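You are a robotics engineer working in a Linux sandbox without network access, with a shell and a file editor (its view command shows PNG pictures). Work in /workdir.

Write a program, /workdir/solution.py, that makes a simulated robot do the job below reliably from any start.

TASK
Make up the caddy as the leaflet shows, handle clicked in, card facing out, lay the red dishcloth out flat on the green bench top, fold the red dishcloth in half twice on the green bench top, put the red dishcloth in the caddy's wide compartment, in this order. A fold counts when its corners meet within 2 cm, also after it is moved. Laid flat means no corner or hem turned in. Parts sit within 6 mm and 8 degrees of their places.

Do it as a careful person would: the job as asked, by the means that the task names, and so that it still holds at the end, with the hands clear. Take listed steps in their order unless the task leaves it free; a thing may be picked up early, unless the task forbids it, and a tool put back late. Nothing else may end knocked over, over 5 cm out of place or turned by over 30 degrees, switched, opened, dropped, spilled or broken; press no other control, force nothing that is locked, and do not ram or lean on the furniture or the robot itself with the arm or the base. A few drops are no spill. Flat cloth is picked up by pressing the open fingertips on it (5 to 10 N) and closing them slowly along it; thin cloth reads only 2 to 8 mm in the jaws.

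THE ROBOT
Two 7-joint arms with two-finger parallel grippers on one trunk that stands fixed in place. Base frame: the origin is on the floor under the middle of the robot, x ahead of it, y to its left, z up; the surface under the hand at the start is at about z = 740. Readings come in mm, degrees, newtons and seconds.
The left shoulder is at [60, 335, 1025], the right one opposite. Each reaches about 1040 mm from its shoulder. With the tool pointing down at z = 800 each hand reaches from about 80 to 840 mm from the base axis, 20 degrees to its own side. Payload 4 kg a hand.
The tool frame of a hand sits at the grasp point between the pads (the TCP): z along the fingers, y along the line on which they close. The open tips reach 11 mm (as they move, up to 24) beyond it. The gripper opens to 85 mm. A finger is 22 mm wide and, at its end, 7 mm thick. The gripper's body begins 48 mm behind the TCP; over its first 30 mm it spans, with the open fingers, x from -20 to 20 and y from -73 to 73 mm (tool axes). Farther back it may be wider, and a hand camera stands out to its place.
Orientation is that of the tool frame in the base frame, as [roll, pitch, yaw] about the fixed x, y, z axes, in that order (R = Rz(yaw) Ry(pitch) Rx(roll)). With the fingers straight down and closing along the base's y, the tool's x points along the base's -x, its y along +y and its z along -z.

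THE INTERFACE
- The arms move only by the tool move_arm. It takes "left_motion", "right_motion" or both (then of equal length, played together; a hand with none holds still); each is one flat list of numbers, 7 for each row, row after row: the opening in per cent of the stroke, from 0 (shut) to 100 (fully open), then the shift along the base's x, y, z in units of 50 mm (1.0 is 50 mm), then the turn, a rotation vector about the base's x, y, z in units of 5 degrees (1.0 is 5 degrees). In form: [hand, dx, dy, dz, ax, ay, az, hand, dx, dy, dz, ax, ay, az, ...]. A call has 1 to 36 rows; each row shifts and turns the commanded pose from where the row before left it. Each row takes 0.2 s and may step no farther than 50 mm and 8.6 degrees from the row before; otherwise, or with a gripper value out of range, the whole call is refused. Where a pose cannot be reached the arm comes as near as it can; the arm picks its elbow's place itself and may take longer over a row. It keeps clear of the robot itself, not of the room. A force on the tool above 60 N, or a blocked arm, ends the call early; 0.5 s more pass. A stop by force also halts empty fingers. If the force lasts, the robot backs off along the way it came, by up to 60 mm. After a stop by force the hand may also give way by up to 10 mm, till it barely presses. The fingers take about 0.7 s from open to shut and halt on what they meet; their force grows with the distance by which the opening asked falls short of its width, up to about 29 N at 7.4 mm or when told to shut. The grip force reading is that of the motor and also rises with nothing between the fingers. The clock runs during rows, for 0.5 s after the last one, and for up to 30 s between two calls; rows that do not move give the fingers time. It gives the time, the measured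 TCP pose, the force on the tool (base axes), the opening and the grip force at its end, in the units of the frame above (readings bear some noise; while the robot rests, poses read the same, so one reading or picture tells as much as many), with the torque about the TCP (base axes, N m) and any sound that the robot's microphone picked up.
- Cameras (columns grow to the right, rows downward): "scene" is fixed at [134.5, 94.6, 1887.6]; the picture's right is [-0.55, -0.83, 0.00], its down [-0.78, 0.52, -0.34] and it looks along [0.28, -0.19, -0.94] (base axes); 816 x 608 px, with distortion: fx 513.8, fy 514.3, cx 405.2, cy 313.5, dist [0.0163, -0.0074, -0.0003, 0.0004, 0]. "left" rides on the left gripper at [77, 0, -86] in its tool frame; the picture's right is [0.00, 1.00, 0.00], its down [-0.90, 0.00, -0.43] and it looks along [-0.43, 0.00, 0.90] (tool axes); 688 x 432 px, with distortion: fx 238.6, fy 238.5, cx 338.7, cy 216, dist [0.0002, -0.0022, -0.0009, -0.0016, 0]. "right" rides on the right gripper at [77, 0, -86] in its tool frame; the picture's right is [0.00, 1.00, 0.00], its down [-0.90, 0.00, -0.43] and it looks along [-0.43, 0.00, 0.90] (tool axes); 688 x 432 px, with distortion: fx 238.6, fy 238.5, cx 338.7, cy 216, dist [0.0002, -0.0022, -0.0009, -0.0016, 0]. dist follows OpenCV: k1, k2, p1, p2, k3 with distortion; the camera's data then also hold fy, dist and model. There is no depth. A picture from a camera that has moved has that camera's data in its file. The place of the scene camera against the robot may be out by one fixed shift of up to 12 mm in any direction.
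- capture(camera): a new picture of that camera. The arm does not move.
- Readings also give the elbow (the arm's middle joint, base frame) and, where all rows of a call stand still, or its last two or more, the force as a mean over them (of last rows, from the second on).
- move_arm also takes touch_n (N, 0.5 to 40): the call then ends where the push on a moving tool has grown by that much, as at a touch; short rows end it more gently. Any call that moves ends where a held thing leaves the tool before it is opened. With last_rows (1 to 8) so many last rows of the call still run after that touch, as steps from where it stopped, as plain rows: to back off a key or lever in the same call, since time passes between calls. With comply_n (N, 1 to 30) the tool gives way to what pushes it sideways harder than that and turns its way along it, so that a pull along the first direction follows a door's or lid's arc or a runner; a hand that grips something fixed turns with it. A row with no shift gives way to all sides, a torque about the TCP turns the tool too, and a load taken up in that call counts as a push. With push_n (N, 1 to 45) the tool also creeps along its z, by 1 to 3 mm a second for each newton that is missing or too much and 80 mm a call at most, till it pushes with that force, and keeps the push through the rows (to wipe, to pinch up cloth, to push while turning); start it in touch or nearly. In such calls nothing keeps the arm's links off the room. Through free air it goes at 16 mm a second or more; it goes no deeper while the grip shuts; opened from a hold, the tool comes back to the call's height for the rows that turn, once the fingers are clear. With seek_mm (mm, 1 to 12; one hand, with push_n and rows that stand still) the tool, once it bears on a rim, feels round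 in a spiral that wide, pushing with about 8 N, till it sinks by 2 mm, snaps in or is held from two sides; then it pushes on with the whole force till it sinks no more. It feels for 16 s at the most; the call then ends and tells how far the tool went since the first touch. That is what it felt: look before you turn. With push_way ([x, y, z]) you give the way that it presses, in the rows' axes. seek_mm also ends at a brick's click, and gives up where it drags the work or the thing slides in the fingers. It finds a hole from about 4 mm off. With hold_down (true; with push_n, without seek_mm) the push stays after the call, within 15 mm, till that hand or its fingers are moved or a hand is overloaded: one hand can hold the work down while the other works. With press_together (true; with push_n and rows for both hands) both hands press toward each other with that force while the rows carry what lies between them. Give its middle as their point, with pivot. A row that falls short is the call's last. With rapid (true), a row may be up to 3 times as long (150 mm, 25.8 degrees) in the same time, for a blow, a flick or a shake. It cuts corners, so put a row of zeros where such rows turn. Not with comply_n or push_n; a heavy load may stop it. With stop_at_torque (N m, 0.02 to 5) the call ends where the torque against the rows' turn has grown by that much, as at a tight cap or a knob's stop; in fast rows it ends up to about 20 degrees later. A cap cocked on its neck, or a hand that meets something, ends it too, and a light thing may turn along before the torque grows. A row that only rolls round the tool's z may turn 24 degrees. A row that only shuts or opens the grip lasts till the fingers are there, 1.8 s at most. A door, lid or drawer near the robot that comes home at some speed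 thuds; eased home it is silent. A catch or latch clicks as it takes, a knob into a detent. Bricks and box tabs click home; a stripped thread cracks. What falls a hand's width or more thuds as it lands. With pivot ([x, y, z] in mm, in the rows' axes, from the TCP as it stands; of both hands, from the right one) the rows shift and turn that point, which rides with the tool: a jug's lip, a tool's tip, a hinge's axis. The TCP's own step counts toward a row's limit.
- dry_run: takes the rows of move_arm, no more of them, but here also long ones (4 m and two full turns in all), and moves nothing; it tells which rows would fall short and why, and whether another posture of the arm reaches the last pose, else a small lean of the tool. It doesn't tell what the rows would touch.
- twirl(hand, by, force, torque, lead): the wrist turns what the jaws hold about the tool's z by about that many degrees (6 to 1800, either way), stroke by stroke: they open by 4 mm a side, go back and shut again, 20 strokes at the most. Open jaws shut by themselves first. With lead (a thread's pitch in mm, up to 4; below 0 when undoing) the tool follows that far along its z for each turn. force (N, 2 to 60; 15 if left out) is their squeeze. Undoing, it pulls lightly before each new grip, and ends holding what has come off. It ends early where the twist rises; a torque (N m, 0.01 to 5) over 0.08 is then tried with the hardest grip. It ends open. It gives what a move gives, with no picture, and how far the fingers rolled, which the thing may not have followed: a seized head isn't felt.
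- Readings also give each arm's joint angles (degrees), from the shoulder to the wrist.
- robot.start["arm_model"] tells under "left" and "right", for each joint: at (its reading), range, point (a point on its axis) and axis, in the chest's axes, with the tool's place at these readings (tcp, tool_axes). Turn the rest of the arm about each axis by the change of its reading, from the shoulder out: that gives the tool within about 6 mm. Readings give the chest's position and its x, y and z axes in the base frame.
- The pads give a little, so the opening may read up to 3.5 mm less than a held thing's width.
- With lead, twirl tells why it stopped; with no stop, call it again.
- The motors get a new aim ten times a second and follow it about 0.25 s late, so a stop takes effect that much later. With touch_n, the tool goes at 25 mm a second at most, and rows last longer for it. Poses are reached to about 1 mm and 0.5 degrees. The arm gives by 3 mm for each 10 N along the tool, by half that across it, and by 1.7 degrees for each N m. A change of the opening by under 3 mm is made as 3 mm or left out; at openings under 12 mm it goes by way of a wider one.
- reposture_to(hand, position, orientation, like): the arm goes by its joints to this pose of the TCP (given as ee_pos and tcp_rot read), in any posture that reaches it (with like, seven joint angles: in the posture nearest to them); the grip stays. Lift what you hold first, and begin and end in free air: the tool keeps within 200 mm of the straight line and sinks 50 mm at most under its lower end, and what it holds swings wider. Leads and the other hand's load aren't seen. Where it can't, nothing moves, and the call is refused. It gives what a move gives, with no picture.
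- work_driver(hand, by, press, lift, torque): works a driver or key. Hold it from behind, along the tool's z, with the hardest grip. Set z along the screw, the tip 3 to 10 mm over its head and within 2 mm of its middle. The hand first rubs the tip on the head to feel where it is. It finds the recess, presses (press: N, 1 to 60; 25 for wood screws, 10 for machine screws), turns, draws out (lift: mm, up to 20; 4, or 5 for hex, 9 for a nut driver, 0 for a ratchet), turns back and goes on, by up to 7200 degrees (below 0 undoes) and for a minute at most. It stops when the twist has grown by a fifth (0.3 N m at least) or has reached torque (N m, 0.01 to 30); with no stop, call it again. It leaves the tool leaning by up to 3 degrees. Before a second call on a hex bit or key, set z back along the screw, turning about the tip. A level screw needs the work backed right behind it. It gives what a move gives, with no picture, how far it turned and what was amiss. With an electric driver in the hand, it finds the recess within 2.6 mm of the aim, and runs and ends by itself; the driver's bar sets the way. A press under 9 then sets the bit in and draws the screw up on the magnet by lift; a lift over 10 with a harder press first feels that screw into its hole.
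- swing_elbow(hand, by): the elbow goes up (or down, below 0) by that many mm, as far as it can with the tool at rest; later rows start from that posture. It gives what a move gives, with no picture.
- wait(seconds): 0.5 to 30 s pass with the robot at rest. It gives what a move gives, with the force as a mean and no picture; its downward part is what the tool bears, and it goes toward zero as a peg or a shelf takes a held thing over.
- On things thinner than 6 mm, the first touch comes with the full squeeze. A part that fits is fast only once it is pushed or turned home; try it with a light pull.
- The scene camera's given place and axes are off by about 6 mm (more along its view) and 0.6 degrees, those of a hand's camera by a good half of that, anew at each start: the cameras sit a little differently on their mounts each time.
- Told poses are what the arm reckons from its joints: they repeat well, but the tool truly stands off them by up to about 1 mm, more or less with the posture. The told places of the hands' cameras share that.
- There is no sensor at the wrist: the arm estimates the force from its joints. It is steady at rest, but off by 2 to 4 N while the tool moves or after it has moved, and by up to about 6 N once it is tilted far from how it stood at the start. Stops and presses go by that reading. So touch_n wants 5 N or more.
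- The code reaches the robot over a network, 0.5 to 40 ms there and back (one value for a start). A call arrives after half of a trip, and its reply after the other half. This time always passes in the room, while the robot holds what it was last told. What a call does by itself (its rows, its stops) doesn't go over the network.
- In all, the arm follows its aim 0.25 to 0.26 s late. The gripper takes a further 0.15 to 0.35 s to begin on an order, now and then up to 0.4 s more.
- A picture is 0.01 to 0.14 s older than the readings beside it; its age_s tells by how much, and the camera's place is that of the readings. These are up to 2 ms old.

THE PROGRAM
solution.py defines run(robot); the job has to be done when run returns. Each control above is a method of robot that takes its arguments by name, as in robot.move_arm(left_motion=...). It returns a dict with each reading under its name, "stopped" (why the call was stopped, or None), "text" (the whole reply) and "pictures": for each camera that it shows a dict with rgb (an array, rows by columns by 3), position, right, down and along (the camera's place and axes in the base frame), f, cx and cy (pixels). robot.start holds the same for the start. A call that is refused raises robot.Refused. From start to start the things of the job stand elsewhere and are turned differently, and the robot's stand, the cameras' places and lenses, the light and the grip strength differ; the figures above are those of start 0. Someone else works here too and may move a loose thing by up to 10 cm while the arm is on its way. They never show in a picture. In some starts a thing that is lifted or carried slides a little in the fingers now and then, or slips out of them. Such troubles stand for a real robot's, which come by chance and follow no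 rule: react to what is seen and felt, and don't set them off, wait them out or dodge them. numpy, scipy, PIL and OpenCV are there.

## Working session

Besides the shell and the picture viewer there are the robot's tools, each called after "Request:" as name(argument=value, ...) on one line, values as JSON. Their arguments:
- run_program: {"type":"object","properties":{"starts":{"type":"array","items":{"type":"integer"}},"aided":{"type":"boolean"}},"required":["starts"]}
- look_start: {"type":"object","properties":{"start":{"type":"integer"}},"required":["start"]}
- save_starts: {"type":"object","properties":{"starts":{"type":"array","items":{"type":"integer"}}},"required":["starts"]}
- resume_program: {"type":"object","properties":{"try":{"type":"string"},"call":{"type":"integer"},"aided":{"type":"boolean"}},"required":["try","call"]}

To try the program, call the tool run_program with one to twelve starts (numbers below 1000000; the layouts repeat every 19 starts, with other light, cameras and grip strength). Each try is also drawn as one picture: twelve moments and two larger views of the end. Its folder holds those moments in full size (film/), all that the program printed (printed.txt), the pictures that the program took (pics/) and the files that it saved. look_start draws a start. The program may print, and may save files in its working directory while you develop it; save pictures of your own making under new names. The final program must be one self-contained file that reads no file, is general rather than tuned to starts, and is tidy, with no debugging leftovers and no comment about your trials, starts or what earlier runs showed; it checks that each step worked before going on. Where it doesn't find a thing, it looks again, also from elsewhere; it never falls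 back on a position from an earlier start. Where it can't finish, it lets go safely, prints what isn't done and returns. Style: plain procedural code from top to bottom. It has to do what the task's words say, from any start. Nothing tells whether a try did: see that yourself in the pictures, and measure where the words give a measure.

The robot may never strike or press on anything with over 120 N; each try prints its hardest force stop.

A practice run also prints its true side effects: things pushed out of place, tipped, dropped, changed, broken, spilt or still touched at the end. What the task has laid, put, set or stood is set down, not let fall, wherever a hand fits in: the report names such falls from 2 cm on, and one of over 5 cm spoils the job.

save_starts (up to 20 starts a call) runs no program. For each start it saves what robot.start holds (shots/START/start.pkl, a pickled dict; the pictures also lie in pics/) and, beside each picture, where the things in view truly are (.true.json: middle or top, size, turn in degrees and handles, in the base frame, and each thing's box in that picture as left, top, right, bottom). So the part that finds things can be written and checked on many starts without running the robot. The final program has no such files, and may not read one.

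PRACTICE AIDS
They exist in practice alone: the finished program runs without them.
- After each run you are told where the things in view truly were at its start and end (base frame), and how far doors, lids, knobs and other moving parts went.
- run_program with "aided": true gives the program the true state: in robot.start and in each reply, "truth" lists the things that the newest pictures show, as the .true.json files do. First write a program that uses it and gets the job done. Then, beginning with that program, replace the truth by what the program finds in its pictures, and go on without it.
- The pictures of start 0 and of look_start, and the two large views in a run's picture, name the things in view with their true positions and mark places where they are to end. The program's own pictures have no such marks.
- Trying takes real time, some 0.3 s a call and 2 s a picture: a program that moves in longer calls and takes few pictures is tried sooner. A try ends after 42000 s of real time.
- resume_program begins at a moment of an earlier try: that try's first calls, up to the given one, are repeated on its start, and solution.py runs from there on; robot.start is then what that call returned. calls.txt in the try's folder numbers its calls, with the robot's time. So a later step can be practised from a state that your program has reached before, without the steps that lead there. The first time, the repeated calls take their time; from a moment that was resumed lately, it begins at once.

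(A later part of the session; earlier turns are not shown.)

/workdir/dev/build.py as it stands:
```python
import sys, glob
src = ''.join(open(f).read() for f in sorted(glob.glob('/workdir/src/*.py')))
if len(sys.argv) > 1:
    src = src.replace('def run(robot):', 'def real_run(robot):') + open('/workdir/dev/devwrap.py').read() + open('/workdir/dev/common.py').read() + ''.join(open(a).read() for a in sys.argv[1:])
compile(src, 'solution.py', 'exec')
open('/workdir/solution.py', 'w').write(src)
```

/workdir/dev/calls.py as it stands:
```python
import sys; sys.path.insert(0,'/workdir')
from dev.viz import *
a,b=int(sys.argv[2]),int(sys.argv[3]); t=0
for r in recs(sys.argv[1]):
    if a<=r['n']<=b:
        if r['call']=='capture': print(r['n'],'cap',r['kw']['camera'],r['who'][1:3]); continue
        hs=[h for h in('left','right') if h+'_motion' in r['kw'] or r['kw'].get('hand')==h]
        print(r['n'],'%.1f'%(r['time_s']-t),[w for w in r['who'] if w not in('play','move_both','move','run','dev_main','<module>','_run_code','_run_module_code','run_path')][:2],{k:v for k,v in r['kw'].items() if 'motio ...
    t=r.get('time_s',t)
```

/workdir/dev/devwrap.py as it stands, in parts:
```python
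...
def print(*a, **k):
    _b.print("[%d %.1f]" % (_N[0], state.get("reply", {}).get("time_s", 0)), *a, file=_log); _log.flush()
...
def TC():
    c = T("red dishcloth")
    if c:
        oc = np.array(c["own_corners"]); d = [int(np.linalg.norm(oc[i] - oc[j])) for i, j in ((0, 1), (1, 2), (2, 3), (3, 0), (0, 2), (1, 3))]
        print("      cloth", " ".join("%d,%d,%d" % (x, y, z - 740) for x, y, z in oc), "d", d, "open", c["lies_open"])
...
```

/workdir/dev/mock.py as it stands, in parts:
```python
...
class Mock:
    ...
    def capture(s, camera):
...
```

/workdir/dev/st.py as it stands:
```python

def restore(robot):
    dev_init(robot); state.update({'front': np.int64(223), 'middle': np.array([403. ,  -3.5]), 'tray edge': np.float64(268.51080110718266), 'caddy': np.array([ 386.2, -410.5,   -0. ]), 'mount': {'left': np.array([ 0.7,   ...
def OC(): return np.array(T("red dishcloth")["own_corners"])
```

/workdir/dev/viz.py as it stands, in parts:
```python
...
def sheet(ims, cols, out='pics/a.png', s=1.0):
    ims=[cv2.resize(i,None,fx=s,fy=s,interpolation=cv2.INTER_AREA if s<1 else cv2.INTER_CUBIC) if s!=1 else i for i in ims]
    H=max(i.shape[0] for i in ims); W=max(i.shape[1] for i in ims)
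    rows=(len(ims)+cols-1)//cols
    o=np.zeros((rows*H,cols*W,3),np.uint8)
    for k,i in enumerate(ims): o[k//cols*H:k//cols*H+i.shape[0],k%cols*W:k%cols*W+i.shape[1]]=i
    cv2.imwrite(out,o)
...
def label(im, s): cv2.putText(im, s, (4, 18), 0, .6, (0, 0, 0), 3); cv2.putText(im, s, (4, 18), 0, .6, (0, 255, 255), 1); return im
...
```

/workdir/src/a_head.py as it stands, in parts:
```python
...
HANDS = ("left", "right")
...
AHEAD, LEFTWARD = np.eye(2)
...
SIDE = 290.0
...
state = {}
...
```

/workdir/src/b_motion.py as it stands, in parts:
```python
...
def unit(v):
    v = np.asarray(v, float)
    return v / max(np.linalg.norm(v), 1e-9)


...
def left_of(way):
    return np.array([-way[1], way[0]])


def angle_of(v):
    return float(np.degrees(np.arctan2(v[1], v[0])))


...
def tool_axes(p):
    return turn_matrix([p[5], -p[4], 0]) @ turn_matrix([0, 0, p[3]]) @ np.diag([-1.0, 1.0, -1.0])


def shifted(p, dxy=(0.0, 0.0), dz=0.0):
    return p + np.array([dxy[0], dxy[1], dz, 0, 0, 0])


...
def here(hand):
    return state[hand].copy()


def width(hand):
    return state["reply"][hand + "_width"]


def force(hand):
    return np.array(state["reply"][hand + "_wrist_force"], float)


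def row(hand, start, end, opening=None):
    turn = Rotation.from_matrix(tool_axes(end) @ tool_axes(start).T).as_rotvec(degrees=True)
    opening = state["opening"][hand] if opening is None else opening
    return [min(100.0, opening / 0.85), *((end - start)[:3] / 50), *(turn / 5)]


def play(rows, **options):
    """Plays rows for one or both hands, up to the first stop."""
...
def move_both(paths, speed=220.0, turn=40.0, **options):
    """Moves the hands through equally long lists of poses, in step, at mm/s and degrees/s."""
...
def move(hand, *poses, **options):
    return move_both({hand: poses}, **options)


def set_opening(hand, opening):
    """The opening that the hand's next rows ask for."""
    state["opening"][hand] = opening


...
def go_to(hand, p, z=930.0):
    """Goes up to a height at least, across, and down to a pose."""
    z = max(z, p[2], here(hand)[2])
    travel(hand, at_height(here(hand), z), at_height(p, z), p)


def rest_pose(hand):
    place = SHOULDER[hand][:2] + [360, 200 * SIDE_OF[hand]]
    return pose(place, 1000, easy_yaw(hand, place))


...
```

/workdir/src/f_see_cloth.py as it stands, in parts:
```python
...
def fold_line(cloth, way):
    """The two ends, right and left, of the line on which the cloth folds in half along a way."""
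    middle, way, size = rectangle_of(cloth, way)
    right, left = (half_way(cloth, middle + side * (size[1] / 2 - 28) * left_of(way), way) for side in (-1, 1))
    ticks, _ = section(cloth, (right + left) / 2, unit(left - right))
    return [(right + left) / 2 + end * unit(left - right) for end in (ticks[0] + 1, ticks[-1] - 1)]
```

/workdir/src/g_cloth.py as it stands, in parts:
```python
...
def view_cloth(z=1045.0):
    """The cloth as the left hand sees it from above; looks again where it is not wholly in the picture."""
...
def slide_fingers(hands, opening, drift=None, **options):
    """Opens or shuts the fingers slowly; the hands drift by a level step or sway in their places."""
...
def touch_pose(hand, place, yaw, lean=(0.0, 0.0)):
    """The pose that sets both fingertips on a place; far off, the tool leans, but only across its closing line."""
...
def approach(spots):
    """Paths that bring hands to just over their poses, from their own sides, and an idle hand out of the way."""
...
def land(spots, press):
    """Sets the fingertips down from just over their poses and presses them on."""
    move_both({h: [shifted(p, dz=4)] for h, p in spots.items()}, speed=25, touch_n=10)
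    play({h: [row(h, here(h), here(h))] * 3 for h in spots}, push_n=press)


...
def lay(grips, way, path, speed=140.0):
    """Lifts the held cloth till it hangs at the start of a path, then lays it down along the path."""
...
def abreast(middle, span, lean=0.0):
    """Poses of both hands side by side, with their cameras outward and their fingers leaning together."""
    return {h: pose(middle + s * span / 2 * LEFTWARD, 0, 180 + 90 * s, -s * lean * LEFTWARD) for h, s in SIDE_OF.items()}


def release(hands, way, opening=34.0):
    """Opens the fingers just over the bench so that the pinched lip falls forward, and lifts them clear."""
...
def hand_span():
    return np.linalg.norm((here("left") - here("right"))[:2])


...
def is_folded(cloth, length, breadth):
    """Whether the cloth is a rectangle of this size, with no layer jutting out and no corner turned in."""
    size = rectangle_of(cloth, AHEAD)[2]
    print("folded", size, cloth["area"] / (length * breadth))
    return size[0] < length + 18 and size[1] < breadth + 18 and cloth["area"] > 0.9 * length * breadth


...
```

Request:
resume_program(try="026_start6", call=138, aided=true)

```text
start 6: the program ran to its end; ended at 335 s after 17 calls; force stops 0; side effects: dishcloth is still touched; picture: runs/033_start6/film.png
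truly, at the start (base frame, mm): teal caddy middle [437.0, -378.0, 760.0], turned -128.0 degrees; white caddy insert middle [452.0, 388.0, 771.0], turned -4.0 degrees; dish gel bottle middle [357.0, 467.0, 810.0], turned -94.0 degrees; scouring powder tub middle [352.0, 395.0, 796.0], turned -94.0 degrees; pot brush middle [347.0, 323.0, 790.0], turned -94.0 degrees; combo price card middle [289.0, 450.0, 773.0], turned -94.0 degrees; green scouring pad middle [280.0, 338.0, 771.0], turned -94.0 degrees; teal caddy handle middle [517.0, 383.0, 811.0], turned -4.0 degrees; red dishcloth middle [434.0, 63.0, 759.0], its own corners [[385.0, 143.0, 741.0], [371.0, 28.0, 756.0], [403.0, -5.0, 752.0], [533.0, 85.0, 741.0]], 27% lying open; green bench top top [620.0, 65.0, 740.0], turned 90.0 degrees; caddy's wide compartment top [397.0, -410.0, 744.0], turned -128.0 degrees; caddy leaflet middle [694.0, 124.0, 873.0], turned -89.0 degrees; caddy parts tray middle [402.0, 391.0, 755.0], turned -94.0 degrees
truly, at the end (base frame, mm): teal caddy middle [388.0, -399.0, 760.0], turned 0.0 degrees; white caddy insert middle [452.0, 388.0, 771.0], turned -4.0 degrees; dish gel bottle middle [357.0, 467.0, 810.0], turned -94.0 degrees; scouring powder tub middle [352.0, 395.0, 796.0], turned -94.0 degrees; pot brush middle [347.0, 323.0, 790.0], turned -94.0 degrees; combo price card middle [289.0, 450.0, 773.0], turned -94.0 degrees; green scouring pad middle [280.0, 338.0, 771.0], turned -94.0 degrees; teal caddy handle middle [517.0, 383.0, 811.0], turned -4.0 degrees; red dishcloth middle [362.0, 63.0, 758.0], its own corners [[434.0, 24.0, 770.0], [264.0, -7.0, 741.0], [269.0, -14.0, 741.0], [333.0, 2.0, 831.0]], 30% lying open; green bench top top [620.0, 65.0,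 740.0], turned 90.0 degrees; caddy's wide compartment top [438.0, -410.0, 744.0], turned 0.0 degrees; caddy parts tray middle [402.0, 391.0, 755.0], turned -94.0 degrees; caddy leaflet middle [694.0, 124.0, 873.0], turned -89.0 degrees
EXC y", line 1493, in dev_main
    move_both(at(0.8, 60, 35), speed=100); snap(); TC()
    ~~~~~~~~~^^^^^^^^^^^^^^^^^^^^^^^^^^^^
  File "solution.py", line 191, in move_both
    raise Setback(f"the {hand} arm did not get where it was sent")
<run_path>.Setback: the left arm did not get where it was sent
```

```bash
cd /workdir; cat > dev/last.py <<'E'
"""last.py cols scale first[:last] [crop]: pictures of the newest run"""
import sys, glob, os; sys.path.insert(0,'/workdir')
from dev.viz import *
run=sorted(glob.glob('/workdir/runs/*'))[-1]
fs=sorted(glob.glob(run+'/p[0-9]*.png')); a=sys.argv[3].split(':'); fs=fs[int(a[0]):(int(a[1]) if len(a)>1 else None)]
x0,y0,x1,y1=map(int,(sys.argv[4] if len(sys.argv)>4 else '0,0,688,432').split(','))
sheet([label(np.ascontiguousarray(cv2.imread(f)[y0:y1,x0:x1]),f[-7:-4]) for f in fs],int(sys.argv[1]),s=float(sys.argv[2]))
print(open(run+'/log.txt').read())
E
python dev/last.py 4 0.9 1 130,90,550,400
```

```text
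[2 314.9]    see: area 0.54 whole ['1:145/f7', '0:144/f3', '2:5/f12', '3:2/f4'] open 0.52
[2 314.9]       cloth 550,-3,1 257,-2,1 258,-8,1 551,-9,11 d [293, 6, 293, 11, 292, 294] open 0.52
[6 322.6] landed [(array([539.3, 125.8, 764.8, 269.9,  -4.7,  -4.2]), array([-0.6,  1.3,  5.9])), (array([538.6,   7.2, 765.5,  90.3,  -4.9,   4.1]), array([0.5, 0.1, 3.1]))]
[8 324.8] 20 [(array([538.8, 125.6, 766. , 270.1,  -4.4,  -3.9]), array([ 3. , -0.1,  4.2]), 20.0), (array([538. ,   7.1, 766.4,  90.3,  -5. ,   4.3]), array([ 1.7, -1.1,  5.5]), 19.6)]
[8 324.8]       cloth 545,-2,1 259,-3,1 261,-9,1 547,-7,20 d [286, 6, 286, 19, 284, 288] open 0.51
[10 329.3] 0 [(array([535.5, 124.3, 765.9, 269.9,  -4.9,  -4.3]), array([ 0.6, -0.9,  6.2]), 1.6), (array([534.5,   7.8, 767.1,  90.4,  -5.1,   4.3]), array([0.7, 1.2, 5.5]), 1.6)]
[10 329.3]       cloth 554,-2,1 264,-7,1 269,-14,1 535,2,26 d [290, 8, 267, 31, 285, 272] open 0.48
[13 330.7] [1.6, 1.6]
[13 330.7]       cloth 557,7,1 264,-7,1 268,-14,1 513,1,56 d [293, 8, 251, 70, 289, 255] open 0.47
[14 332.2]       cloth 540,44,24 264,-7,1 268,-14,1 454,2,109 d [281, 8, 215, 128, 279, 218] open 0.4
[16 333.7]       cloth 485,47,44 264,-7,1 268,-14,1 382,2,118 d [231, 8, 164, 134, 229, 166] open 0.32
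[17 334.8] Traceback (most recent call last):
  File "solution.py", line 1435, in run
    try: dev_main(_Proxy(robot))
         ~~~~~~~~^^^^^^^^^^^^^^^
  File "solution.py", line 1493, in dev_main
    move_both(at(0.8, 60, 35), speed=100); snap(); TC()
    ~~~~~~~~~^^^^^^^^^^^^^^^^^^^^^^^^^^^^
  File "solution.py", line 191, in move_both
    raise Setback(f"the {hand} arm did not get where it was sent")
<run_path>.Setback: the left arm did not get where it was sent
```

View /workdir/pics/a.png

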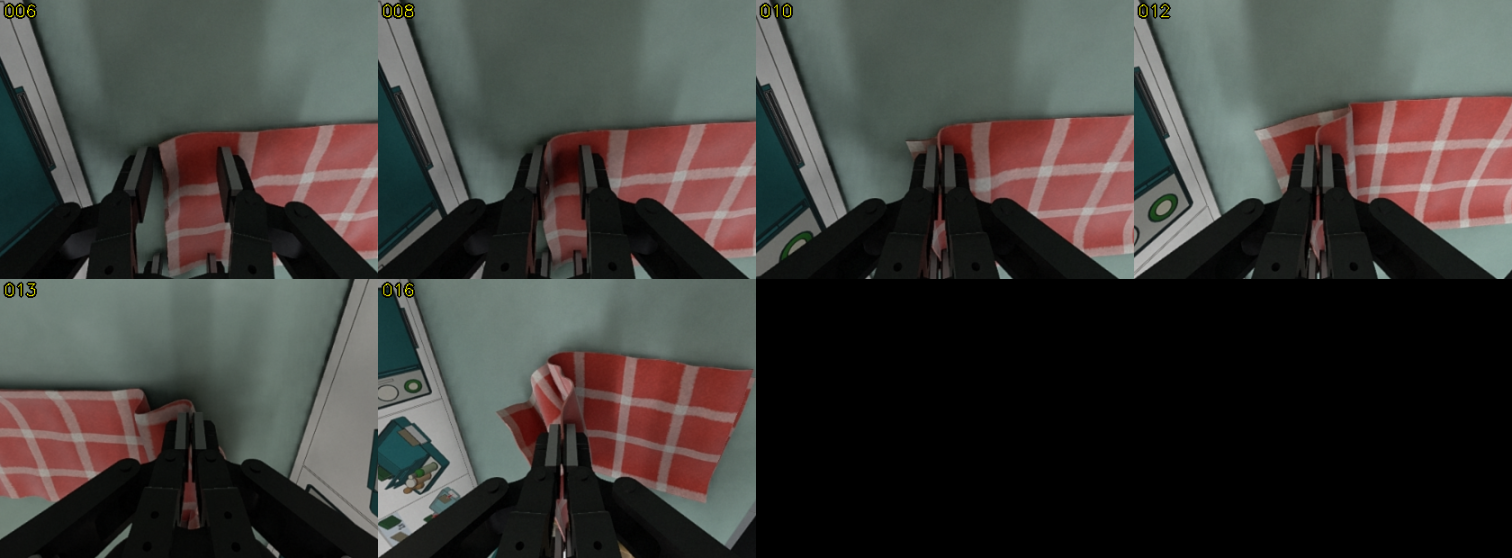

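```bash
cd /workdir
cat > dev/e26.py <<'E'
def snap(*hands):
    for hand in hands or ["right"]: state["robot"].capture(camera=hand)
def tip_out(w): return 24 - 57 + np.sqrt(57.2 ** 2 - (w / 2 - 5) ** 2)
def slide(hands, opening, drift=None, step=4, **options):
    count = max(1, int(abs(state["opening"][hands[0]] - opening) / step))
    plan = {}
    for hand in hands:
        ws = np.linspace(state["opening"][hand], opening, count + 1)
        sway = 1.5 * tool_axes(here(hand))[:2, 1]
        steps = [sway * (-1) ** i * (0.5 if i == 0 else 1) if drift is None else np.asarray(drift) / count for i in range(count)]
        plan[hand] = [row(hand, here(hand), shifted(here(hand), s, 0), w) for s, w0, w in zip(steps, ws, ws[1:])]
        plan[hand] += [row(hand, here(hand), here(hand), opening)] * 2
        set_opening(hand, opening)
    play(plan, **options)
def lens():
    oc = OC(); return np.array([oc[0, 0], oc[3, 0], oc[1, 0], oc[2, 0]])
def sample(right, along, dx, opening=46, press=6, lean=5, inset=28, fore=0, drift=0, step=4):
    way = -left_of(along)
    p = touch_pose("right", right + inset * along + dx * way, angle_of(along), lean * along + fore * way)
    p[2] += tip_out(opening) - 22 + 11 * np.sin(np.radians(lean)) - 1
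    set_opening("right", opening)
    if here("right")[2] > 900: move_both(approach({"right": p}))
    else: move("right", shifted(p, dz=24))
    land({"right": p}, press); a = lens(); z0 = here("right")[2]
    slide(["right"], 0, drift * way if drift else None, step, push_n=press); snap(); b = lens() - a; w0 = width("right"); q = here("right")
    move("right", shifted(q, dz=20), speed=60); w1 = width("right")
    move("right", shifted(q, dz=45), speed=60); snap()
    print("dx", dx, "open", opening, "press", press, "lean", lean, fore, "drift", drift, "step", step, "| far lo/up", -b[0], -b[1], "near lo/up", b[2], b[3], "| w", w0, w1, width("right"), "z", z0, q[2])
    move("right", shifted(q, dz=3), speed=60)
    play({"right": [row("right", here("right"), here("right"))] * 3}, push_n=6)
    slide(["right"], opening + 6, -drift * way if drift else None, 6, push_n=7)
    move("right", shifted(here("right"), dz=30)); print("   rest", lens() - a)
def dev_main(robot):
    restore(robot)
    cloth = view_cloth(); TC()
    right, left = fold_line(cloth, AHEAD)
    go_to("left", rest_pose("left"))
    for kw in BATCH: sample(right, unit(left - right), **kw)
E
echo 'BATCH = [dict(dx=0, opening=72), dict(dx=-72, lean=15), dict(dx=72, press=3)]' > dev/b.py
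python dev/build.py dev/st.py dev/e26.py dev/b.py
```

```text
(no output)
```

Request:
resume_program(try="026_start6", call=138, aided=true)

```text
start 6: the program ran to its end; ended at 369 s after 39 calls; force stops 0; side effects: none; picture: runs/034_start6/film.png
truly, at the start (base frame, mm): teal caddy middle [437.0, -378.0, 760.0], turned -128.0 degrees; white caddy insert middle [452.0, 388.0, 771.0], turned -4.0 degrees; dish gel bottle middle [357.0, 467.0, 810.0], turned -94.0 degrees; scouring powder tub middle [352.0, 395.0, 796.0], turned -94.0 degrees; pot brush middle [347.0, 323.0, 790.0], turned -94.0 degrees; combo price card middle [289.0, 450.0, 773.0], turned -94.0 degrees; green scouring pad middle [280.0, 338.0, 771.0], turned -94.0 degrees; teal caddy handle middle [517.0, 383.0, 811.0], turned -4.0 degrees; red dishcloth middle [434.0, 63.0, 759.0], its own corners [[385.0, 143.0, 741.0], [371.0, 28.0, 756.0], [403.0, -5.0, 752.0], [533.0, 85.0, 741.0]], 27% lying open; green bench top top [620.0, 65.0, 740.0], turned 90.0 degrees; caddy's wide compartment top [397.0, -410.0, 744.0], turned -128.0 degrees; caddy leaflet middle [694.0, 124.0, 873.0], turned -89.0 degrees; caddy parts tray middle [402.0, 391.0, 755.0], turned -94.0 degrees
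truly, at the end (base frame, mm): teal caddy middle [388.0, -399.0, 760.0], turned 0.0 degrees; white caddy insert middle [452.0, 388.0, 771.0], turned -4.0 degrees; dish gel bottle middle [357.0, 467.0, 810.0], turned -94.0 degrees; scouring powder tub middle [352.0, 395.0, 796.0], turned -94.0 degrees; pot brush middle [347.0, 323.0, 790.0], turned -94.0 degrees; combo price card middle [289.0, 450.0, 773.0], turned -94.0 degrees; green scouring pad middle [280.0, 338.0, 771.0], turned -94.0 degrees; teal caddy handle middle [517.0, 383.0, 811.0], turned -4.0 degrees; red dishcloth middle [411.0, 49.0, 747.0], its own corners [[512.0, -2.0, 741.0], [366.0, 2.0, 741.0], [300.0, -37.0, 741.0], [523.0, -24.0, 750.0]], 44% lying open; green bench top top [620.0, 65.0, 740.0], turned 90.0 degrees; caddy's wide compartment top [438.0, -410.0, 744.0], turned 0.0 degrees; caddy leaflet middle [694.0, 124.0, 873.0], turned -89.0 degrees; caddy parts tray middle [402.0, 391.0, 755.0], turned -94.0 degrees; yellow t-shirt middle [748.0, 460.0, 772.0], its own corners (two of the hem, then the upper outer ends) [[669.0, 455.0, 741.0], [741.0, 463.0, 741.0], [797.0, 361.0, 741.0], [693.0, 537.0, 741.0]], the middle of its top edge [832.0, 437.0, 745.0], 20% lying open
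```

```bash
cd /workdir; python dev/last.py 4 1.0 1 190,130,490,330
```

```text
[2 314.9]    see: area 0.54 whole ['1:145/f7', '0:144/f3', '2:5/f11', '3:2/f4'] open 0.52
[2 314.9]       cloth 550,-3,1 257,-2,1 258,-8,1 551,-9,11 d [293, 6, 293, 11, 292, 294] open 0.52
[11 332.9] dx 0 open 72 press 6 lean 5 0 drift 0 step 4 | far lo/up 39.0 43.0 near lo/up 44.0 46.0 | w 4.8 4.8 4.8 z 758.8 767.3
[15 339.6]    rest [-24. -27.  20.  20.]
[23 348.4] dx -72 open 46 press 6 lean 15 0 drift 0 step 4 | far lo/up -0.0 -0.0 near lo/up 18.0 33.0 | w 4.0 4.0 4.0 z 765.7 768.4
[27 354.1]    rest [-2. -3. 95. 18.]
[35 363.1] dx 72 open 46 press 3 lean 5 0 drift 0 step 4 | far lo/up 3.0 17.0 near lo/up -3.0 -6.0 | w 4.0 4.0 4.0 z 766.5 767.5
[39 368.9]    rest [-12.   2.  -5. -11.]
```

View /workdir/pics/a.png

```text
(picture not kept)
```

```bash
cd /workdir
cat > dev/e27.py <<'E'
def snap(*hands):
    for hand in hands or ["right"]: state["robot"].capture(camera=hand)
def tip_out(w): return 24 - 57 + np.sqrt(57.2 ** 2 - (w / 2 - 5) ** 2)
def fold_second(cloth):
    right, left = fold_line(cloth, AHEAD)
    along = unit(left - right); yaw = angle_of(along)
    spots = {"left": touch_pose("left", left - 13 * along, yaw + 180, -5 * along), "right": touch_pose("right", right + INSET * along, yaw, 5 * along)}
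    spots = {h: shifted(p, dz=tip_out(OPEN) - 22) for h, p in spots.items()}
    for h in HANDS: set_opening(h, OPEN)
    move_both(approach(spots)); land(spots, PRESS); TC()
    slide_fingers(HANDS, 0, None, push_n=PRESS); TC(); print([(here(h), width(h), force(h)) for h in HANDS]); snap()
    move_both({h: [shifted(here(h), dz=22)] for h in HANDS}, speed=60); TC(); print([(here(h), width(h), force(h)) for h in HANDS])
    span = hand_span() - 2
    end = np.array([state["front"] + 255, cloth["middle"][1] + 6])
    lay(abreast(end, span, 5), AHEAD, PATH, 130); snap("right", "left")
    release(HANDS, AHEAD); TC()
    state["cloth"] = end - 45 * AHEAD
def dev_main(robot):
    restore(robot)
    cloth = view_cloth(); TC()
    fold_second(cloth)
    cloth = view_cloth(960); print(is_folded(cloth, SIDE / 2, SIDE / 2))
OPEN, PRESS, INSET = 72, 6, 28
PATH = [(-215, 900, 0), (-160, 872, 0), (-60, 805, 0), (0, 773, 0)]
E
python dev/build.py dev/st.py dev/e27.py
```

```text
(no output)
```

Request:
resume_program(try="026_start6", call=138, aided=true)

```text
start 6: the program ran to its end; ended at 344 s after 17 calls; force stops 0; side effects: none; picture: runs/035_start6/film.png
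truly, at the start (base frame, mm): teal caddy middle [437.0, -378.0, 760.0], turned -128.0 degrees; white caddy insert middle [452.0, 388.0, 771.0], turned -4.0 degrees; dish gel bottle middle [357.0, 467.0, 810.0], turned -94.0 degrees; scouring powder tub middle [352.0, 395.0, 796.0], turned -94.0 degrees; pot brush middle [347.0, 323.0, 790.0], turned -94.0 degrees; combo price card middle [289.0, 450.0, 773.0], turned -94.0 degrees; green scouring pad middle [280.0, 338.0, 771.0], turned -94.0 degrees; teal caddy handle middle [517.0, 383.0, 811.0], turned -4.0 degrees; red dishcloth middle [434.0, 63.0, 759.0], its own corners [[385.0, 143.0, 741.0], [371.0, 28.0, 756.0], [403.0, -5.0, 752.0], [533.0, 85.0, 741.0]], 27% lying open; green bench top top [620.0, 65.0, 740.0], turned 90.0 degrees; caddy's wide compartment top [397.0, -410.0, 744.0], turned -128.0 degrees; caddy leaflet middle [694.0, 124.0, 873.0], turned -89.0 degrees; caddy parts tray middle [402.0, 391.0, 755.0], turned -94.0 degrees
truly, at the end (base frame, mm): teal caddy middle [388.0, -399.0, 760.0], turned 0.0 degrees; white caddy insert middle [452.0, 388.0, 771.0], turned -4.0 degrees; dish gel bottle middle [357.0, 467.0, 810.0], turned -94.0 degrees; scouring powder tub middle [352.0, 395.0, 796.0], turned -94.0 degrees; pot brush middle [347.0, 323.0, 790.0], turned -94.0 degrees; combo price card middle [289.0, 450.0, 773.0], turned -94.0 degrees; green scouring pad middle [280.0, 338.0, 771.0], turned -94.0 degrees; teal caddy handle middle [517.0, 383.0, 811.0], turned -4.0 degrees; red dishcloth middle [432.0, 62.0, 747.0], its own corners [[367.0, -2.0, 741.0], [362.0, -9.0, 741.0], [360.0, -11.0, 742.0], [408.0, -9.0, 741.0]], 25% lying open; caddy's wide compartment top [438.0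, -410.0, 744.0], turned 0.0 degrees; caddy leaflet middle [694.0, 124.0, 873.0], turned -89.0 degrees; caddy parts tray middle [402.0, 391.0, 755.0], turned -94.0 degrees
```

```bash
cd /workdir; python dev/last.py 4 1.0 1 170,70,510,330
```

```text
[2 314.9]    see: area 0.54 whole ['1:145/f7', '0:144/f3', '2:5/f12', '3:2/f4'] open 0.52
[2 314.9]       cloth 550,-3,1 257,-2,1 258,-8,1 551,-9,11 d [293, 6, 293, 11, 292, 294] open 0.52
[5 323.0]       cloth 550,-3,1 257,-2,1 258,-8,1 551,-9,11 d [293, 6, 293, 11, 292, 294] open 0.52
[6 327.6]       cloth 519,-5,1 288,-2,1 290,-6,2 519,-9,12 d [231, 4, 229, 11, 229, 231] open 0.4
[6 327.6] [(array([406.6, 126.3, 766.2, 270. ,   0.2,  -5.3]), 4.0, array([ 0.2, -0.4,  4.4])), (array([405.4,  16.2, 767.2,  89.7,   0.1,   5. ]), 4.4, array([-1.2, -0.3,  6.2]))]
[8 328.5]       cloth 517,-4,1 292,-4,1 294,-9,2 517,-8,11 d [225, 5, 223, 10, 223, 225] open 0.4
[8 328.5] [(array([404.9, 126.8, 785. , 270.1,  -0.1,  -5.3]), 4.0, array([-0.1, -0.7, -1.2])), (array([404.8,  15.6, 785.7,  89.6,   0. ,   4.9]), 4.0, array([ 1.7,  1.8, -0.7]))]
[9 330.6]       cloth 262,-1,18 250,-3,18 247,-8,22 274,-8,20 d [12, 7, 27, 14, 17, 24] open 0.07
[10 333.3] laid [('left', array([478.4, 124.5, 772.6]), 4.4), ('right', array([478.2,  16.1, 773.8]), 4.0)]
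[10 333.3]       cloth 369,-1,1 364,-8,1 362,-11,2 410,-8,1 d [8, 3, 48, 41, 12, 46] open 0.22
[14 336.4]       cloth 367,-2,1 362,-9,1 360,-11,2 408,-9,1 d [8, 3, 48, 41, 11, 46] open 0.25
[17 344.0]    see: area 0.27 whole ['3:176/f10', '0:143/f8', '3:96/f8', '2:2/f7'] open 0.25
[17 344.0] folded [151.5 159.9] 1.077717003567182
[17 344.0] True
```

View /workdir/pics/a.png

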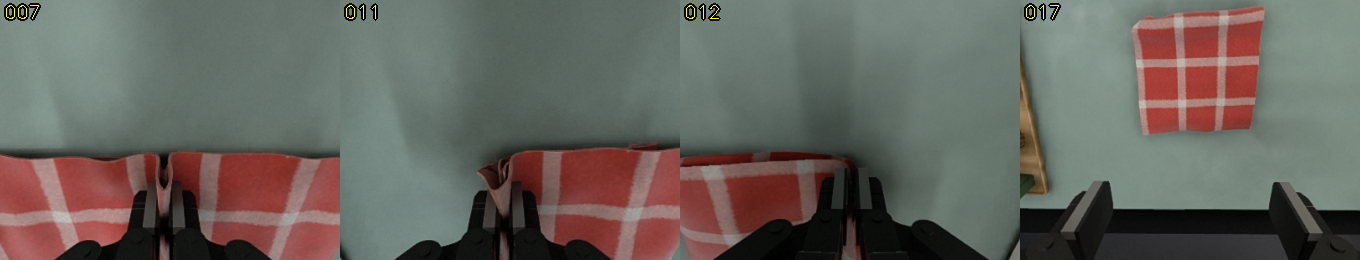

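```bash
cd /workdir
cat > dev/b.py <<'E'
PATH = [(-275, 900, 0), (-275, 826, 0), (-230, 794, 0), (-120, 786, 0), (0, 773, 0)]
E
python dev/build.py dev/st.py dev/e27.py dev/b.py
```

```text
(no output)
```

Request:
resume_program(try="026_start6", call=138, aided=true)

```text
start 6: the program ran to its end; ended at 345 s after 17 calls; force stops 0; side effects: none; picture: runs/036_start6/film.png
truly, at the start (base frame, mm): teal caddy middle [437.0, -378.0, 760.0], turned -128.0 degrees; white caddy insert middle [452.0, 388.0, 771.0], turned -4.0 degrees; dish gel bottle middle [357.0, 467.0, 810.0], turned -94.0 degrees; scouring powder tub middle [352.0, 395.0, 796.0], turned -94.0 degrees; pot brush middle [347.0, 323.0, 790.0], turned -94.0 degrees; combo price card middle [289.0, 450.0, 773.0], turned -94.0 degrees; green scouring pad middle [280.0, 338.0, 771.0], turned -94.0 degrees; teal caddy handle middle [517.0, 383.0, 811.0], turned -4.0 degrees; red dishcloth middle [434.0, 63.0, 759.0], its own corners [[385.0, 143.0, 741.0], [371.0, 28.0, 756.0], [403.0, -5.0, 752.0], [533.0, 85.0, 741.0]], 27% lying open; green bench top top [620.0, 65.0, 740.0], turned 90.0 degrees; caddy's wide compartment top [397.0, -410.0, 744.0], turned -128.0 degrees; caddy leaflet middle [694.0, 124.0, 873.0], turned -89.0 degrees; caddy parts tray middle [402.0, 391.0, 755.0], turned -94.0 degrees
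truly, at the end (base frame, mm): teal caddy middle [388.0, -399.0, 760.0], turned 0.0 degrees; white caddy insert middle [452.0, 388.0, 771.0], turned -4.0 degrees; dish gel bottle middle [357.0, 467.0, 810.0], turned -94.0 degrees; scouring powder tub middle [352.0, 395.0, 796.0], turned -94.0 degrees; pot brush middle [347.0, 323.0, 790.0], turned -94.0 degrees; combo price card middle [289.0, 450.0, 773.0], turned -94.0 degrees; green scouring pad middle [280.0, 338.0, 771.0], turned -94.0 degrees; teal caddy handle middle [517.0, 383.0, 811.0], turned -4.0 degrees; red dishcloth middle [434.0, 64.0, 746.0], its own corners [[370.0, 1.0, 742.0], [362.0, -5.0, 741.0], [360.0, -6.0, 742.0], [373.0, -6.0, 741.0]], 25% lying open; caddy's wide compartment top [438.0, -410.0, 744.0], turned 0.0 degrees; caddy leaflet middle [694.0, 124.0, 873.0], turned -89.0 degrees; caddy parts tray middle [402.0, 391.0, 755.0], turned -94.0 degrees
```

```bash
cd /workdir; tail -12 runs/036_start6/log.txt; python dev/calls.py runs/036_start6 8 11 j
```

```text
[5 322.6]       cloth 550,-3,1 257,-2,1 259,-8,1 551,-9,11 d [293, 6, 292, 11, 291, 294] open 0.52
[6 327.1]       cloth 520,-5,1 289,-2,1 290,-6,2 519,-9,12 d [231, 4, 229, 11, 230, 230] open 0.4
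[6 327.1] [(array([406.4, 125.9, 766.3, 270.3,   0.3,  -5.2]), 3.2, array([ 0.6, -0.7,  4.6])), (array([405.5,  15.6, 767.3,  90.3,   0.3,   5.2]), 4.4, array([ 0.6, -0.3,  5.8]))]
[8 328.1]       cloth 518,-4,1 293,-5,1 295,-9,2 518,-8,11 d [225, 4, 223, 10, 223, 225] open 0.39
[8 328.1] [(array([405.2, 126.3, 785.3, 270.3,   0.1,  -5.2]), 3.2, array([-0.8, -0.9, -0.9])), (array([405.4,  15.4, 787. ,  90.3,   0.3,   5.2]), 4.4, array([ 1.3, -0.3, -0.1]))]
[9 330.5]       cloth 225,-1,19 216,-4,19 210,-8,22 239,-7,24 d [9, 7, 29, 16, 16, 23] open 0.08
[10 334.2] laid [('left', array([478.4, 125. , 773.2]), 3.2), ('right', array([479.2,  17.2, 775.7]), 4.4)]
[10 334.2]       cloth 371,1,2 363,-5,1 361,-6,2 374,-6,1 d [10, 2, 13, 7, 12, 11] open 0.22
[14 337.5]       cloth 370,1,2 362,-5,1 360,-6,2 373,-6,1 d [10, 2, 13, 7, 12, 11] open 0.25
[17 345.1]    see: area 0.27 whole ['0:145/f6', '0:191/f11', '1:1/f8', '3:130/f6'] open 0.25
[17 345.1] folded [149.2 158.7] 1.0615933412604044
[17 345.1] True
8 1.0 ['fold_second'] {} l n2 [405.2, 126.3, 785.3] w3.2 F[-0.8, -0.9, -0.9] j[26, 35, 0, 117, -10, 26, -108] r n2 [405.4, 15.4, 787.0] w4.4 F[1.3, -0.3, -0.1] j[41, 41, -2, 101, -4, 34, -129] 
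9 2.4 ['lay', 'fold_second'] {} l n9 [202.7, 125.2, 899.9] w3.2 F[-0.2, -1.2, -0.4] j[45, 5, -3, 134, -9, 41, -131] r n9 [202.8, 14.8, 899.7] w4.4 F[-0.5, -0.4, 1.5] j[64, 17, -1, 117, -3, 42, -154] 
10 3.7 ['sweep', 'lay'] {} l n16 [478.4, 125.0, 773.2] w3.2 F[-0.9, -1.3, 1.1] j[20, 42, -5, 104, -3, 32, -110] r n16 [479.2, 17.2, 775.7] w4.4 F[-0.7, 0.1, 4.4] j[33, 48, -7, 89, 1, 41, -129] 
11 cap right ['fold_second', 'dev_main']
```

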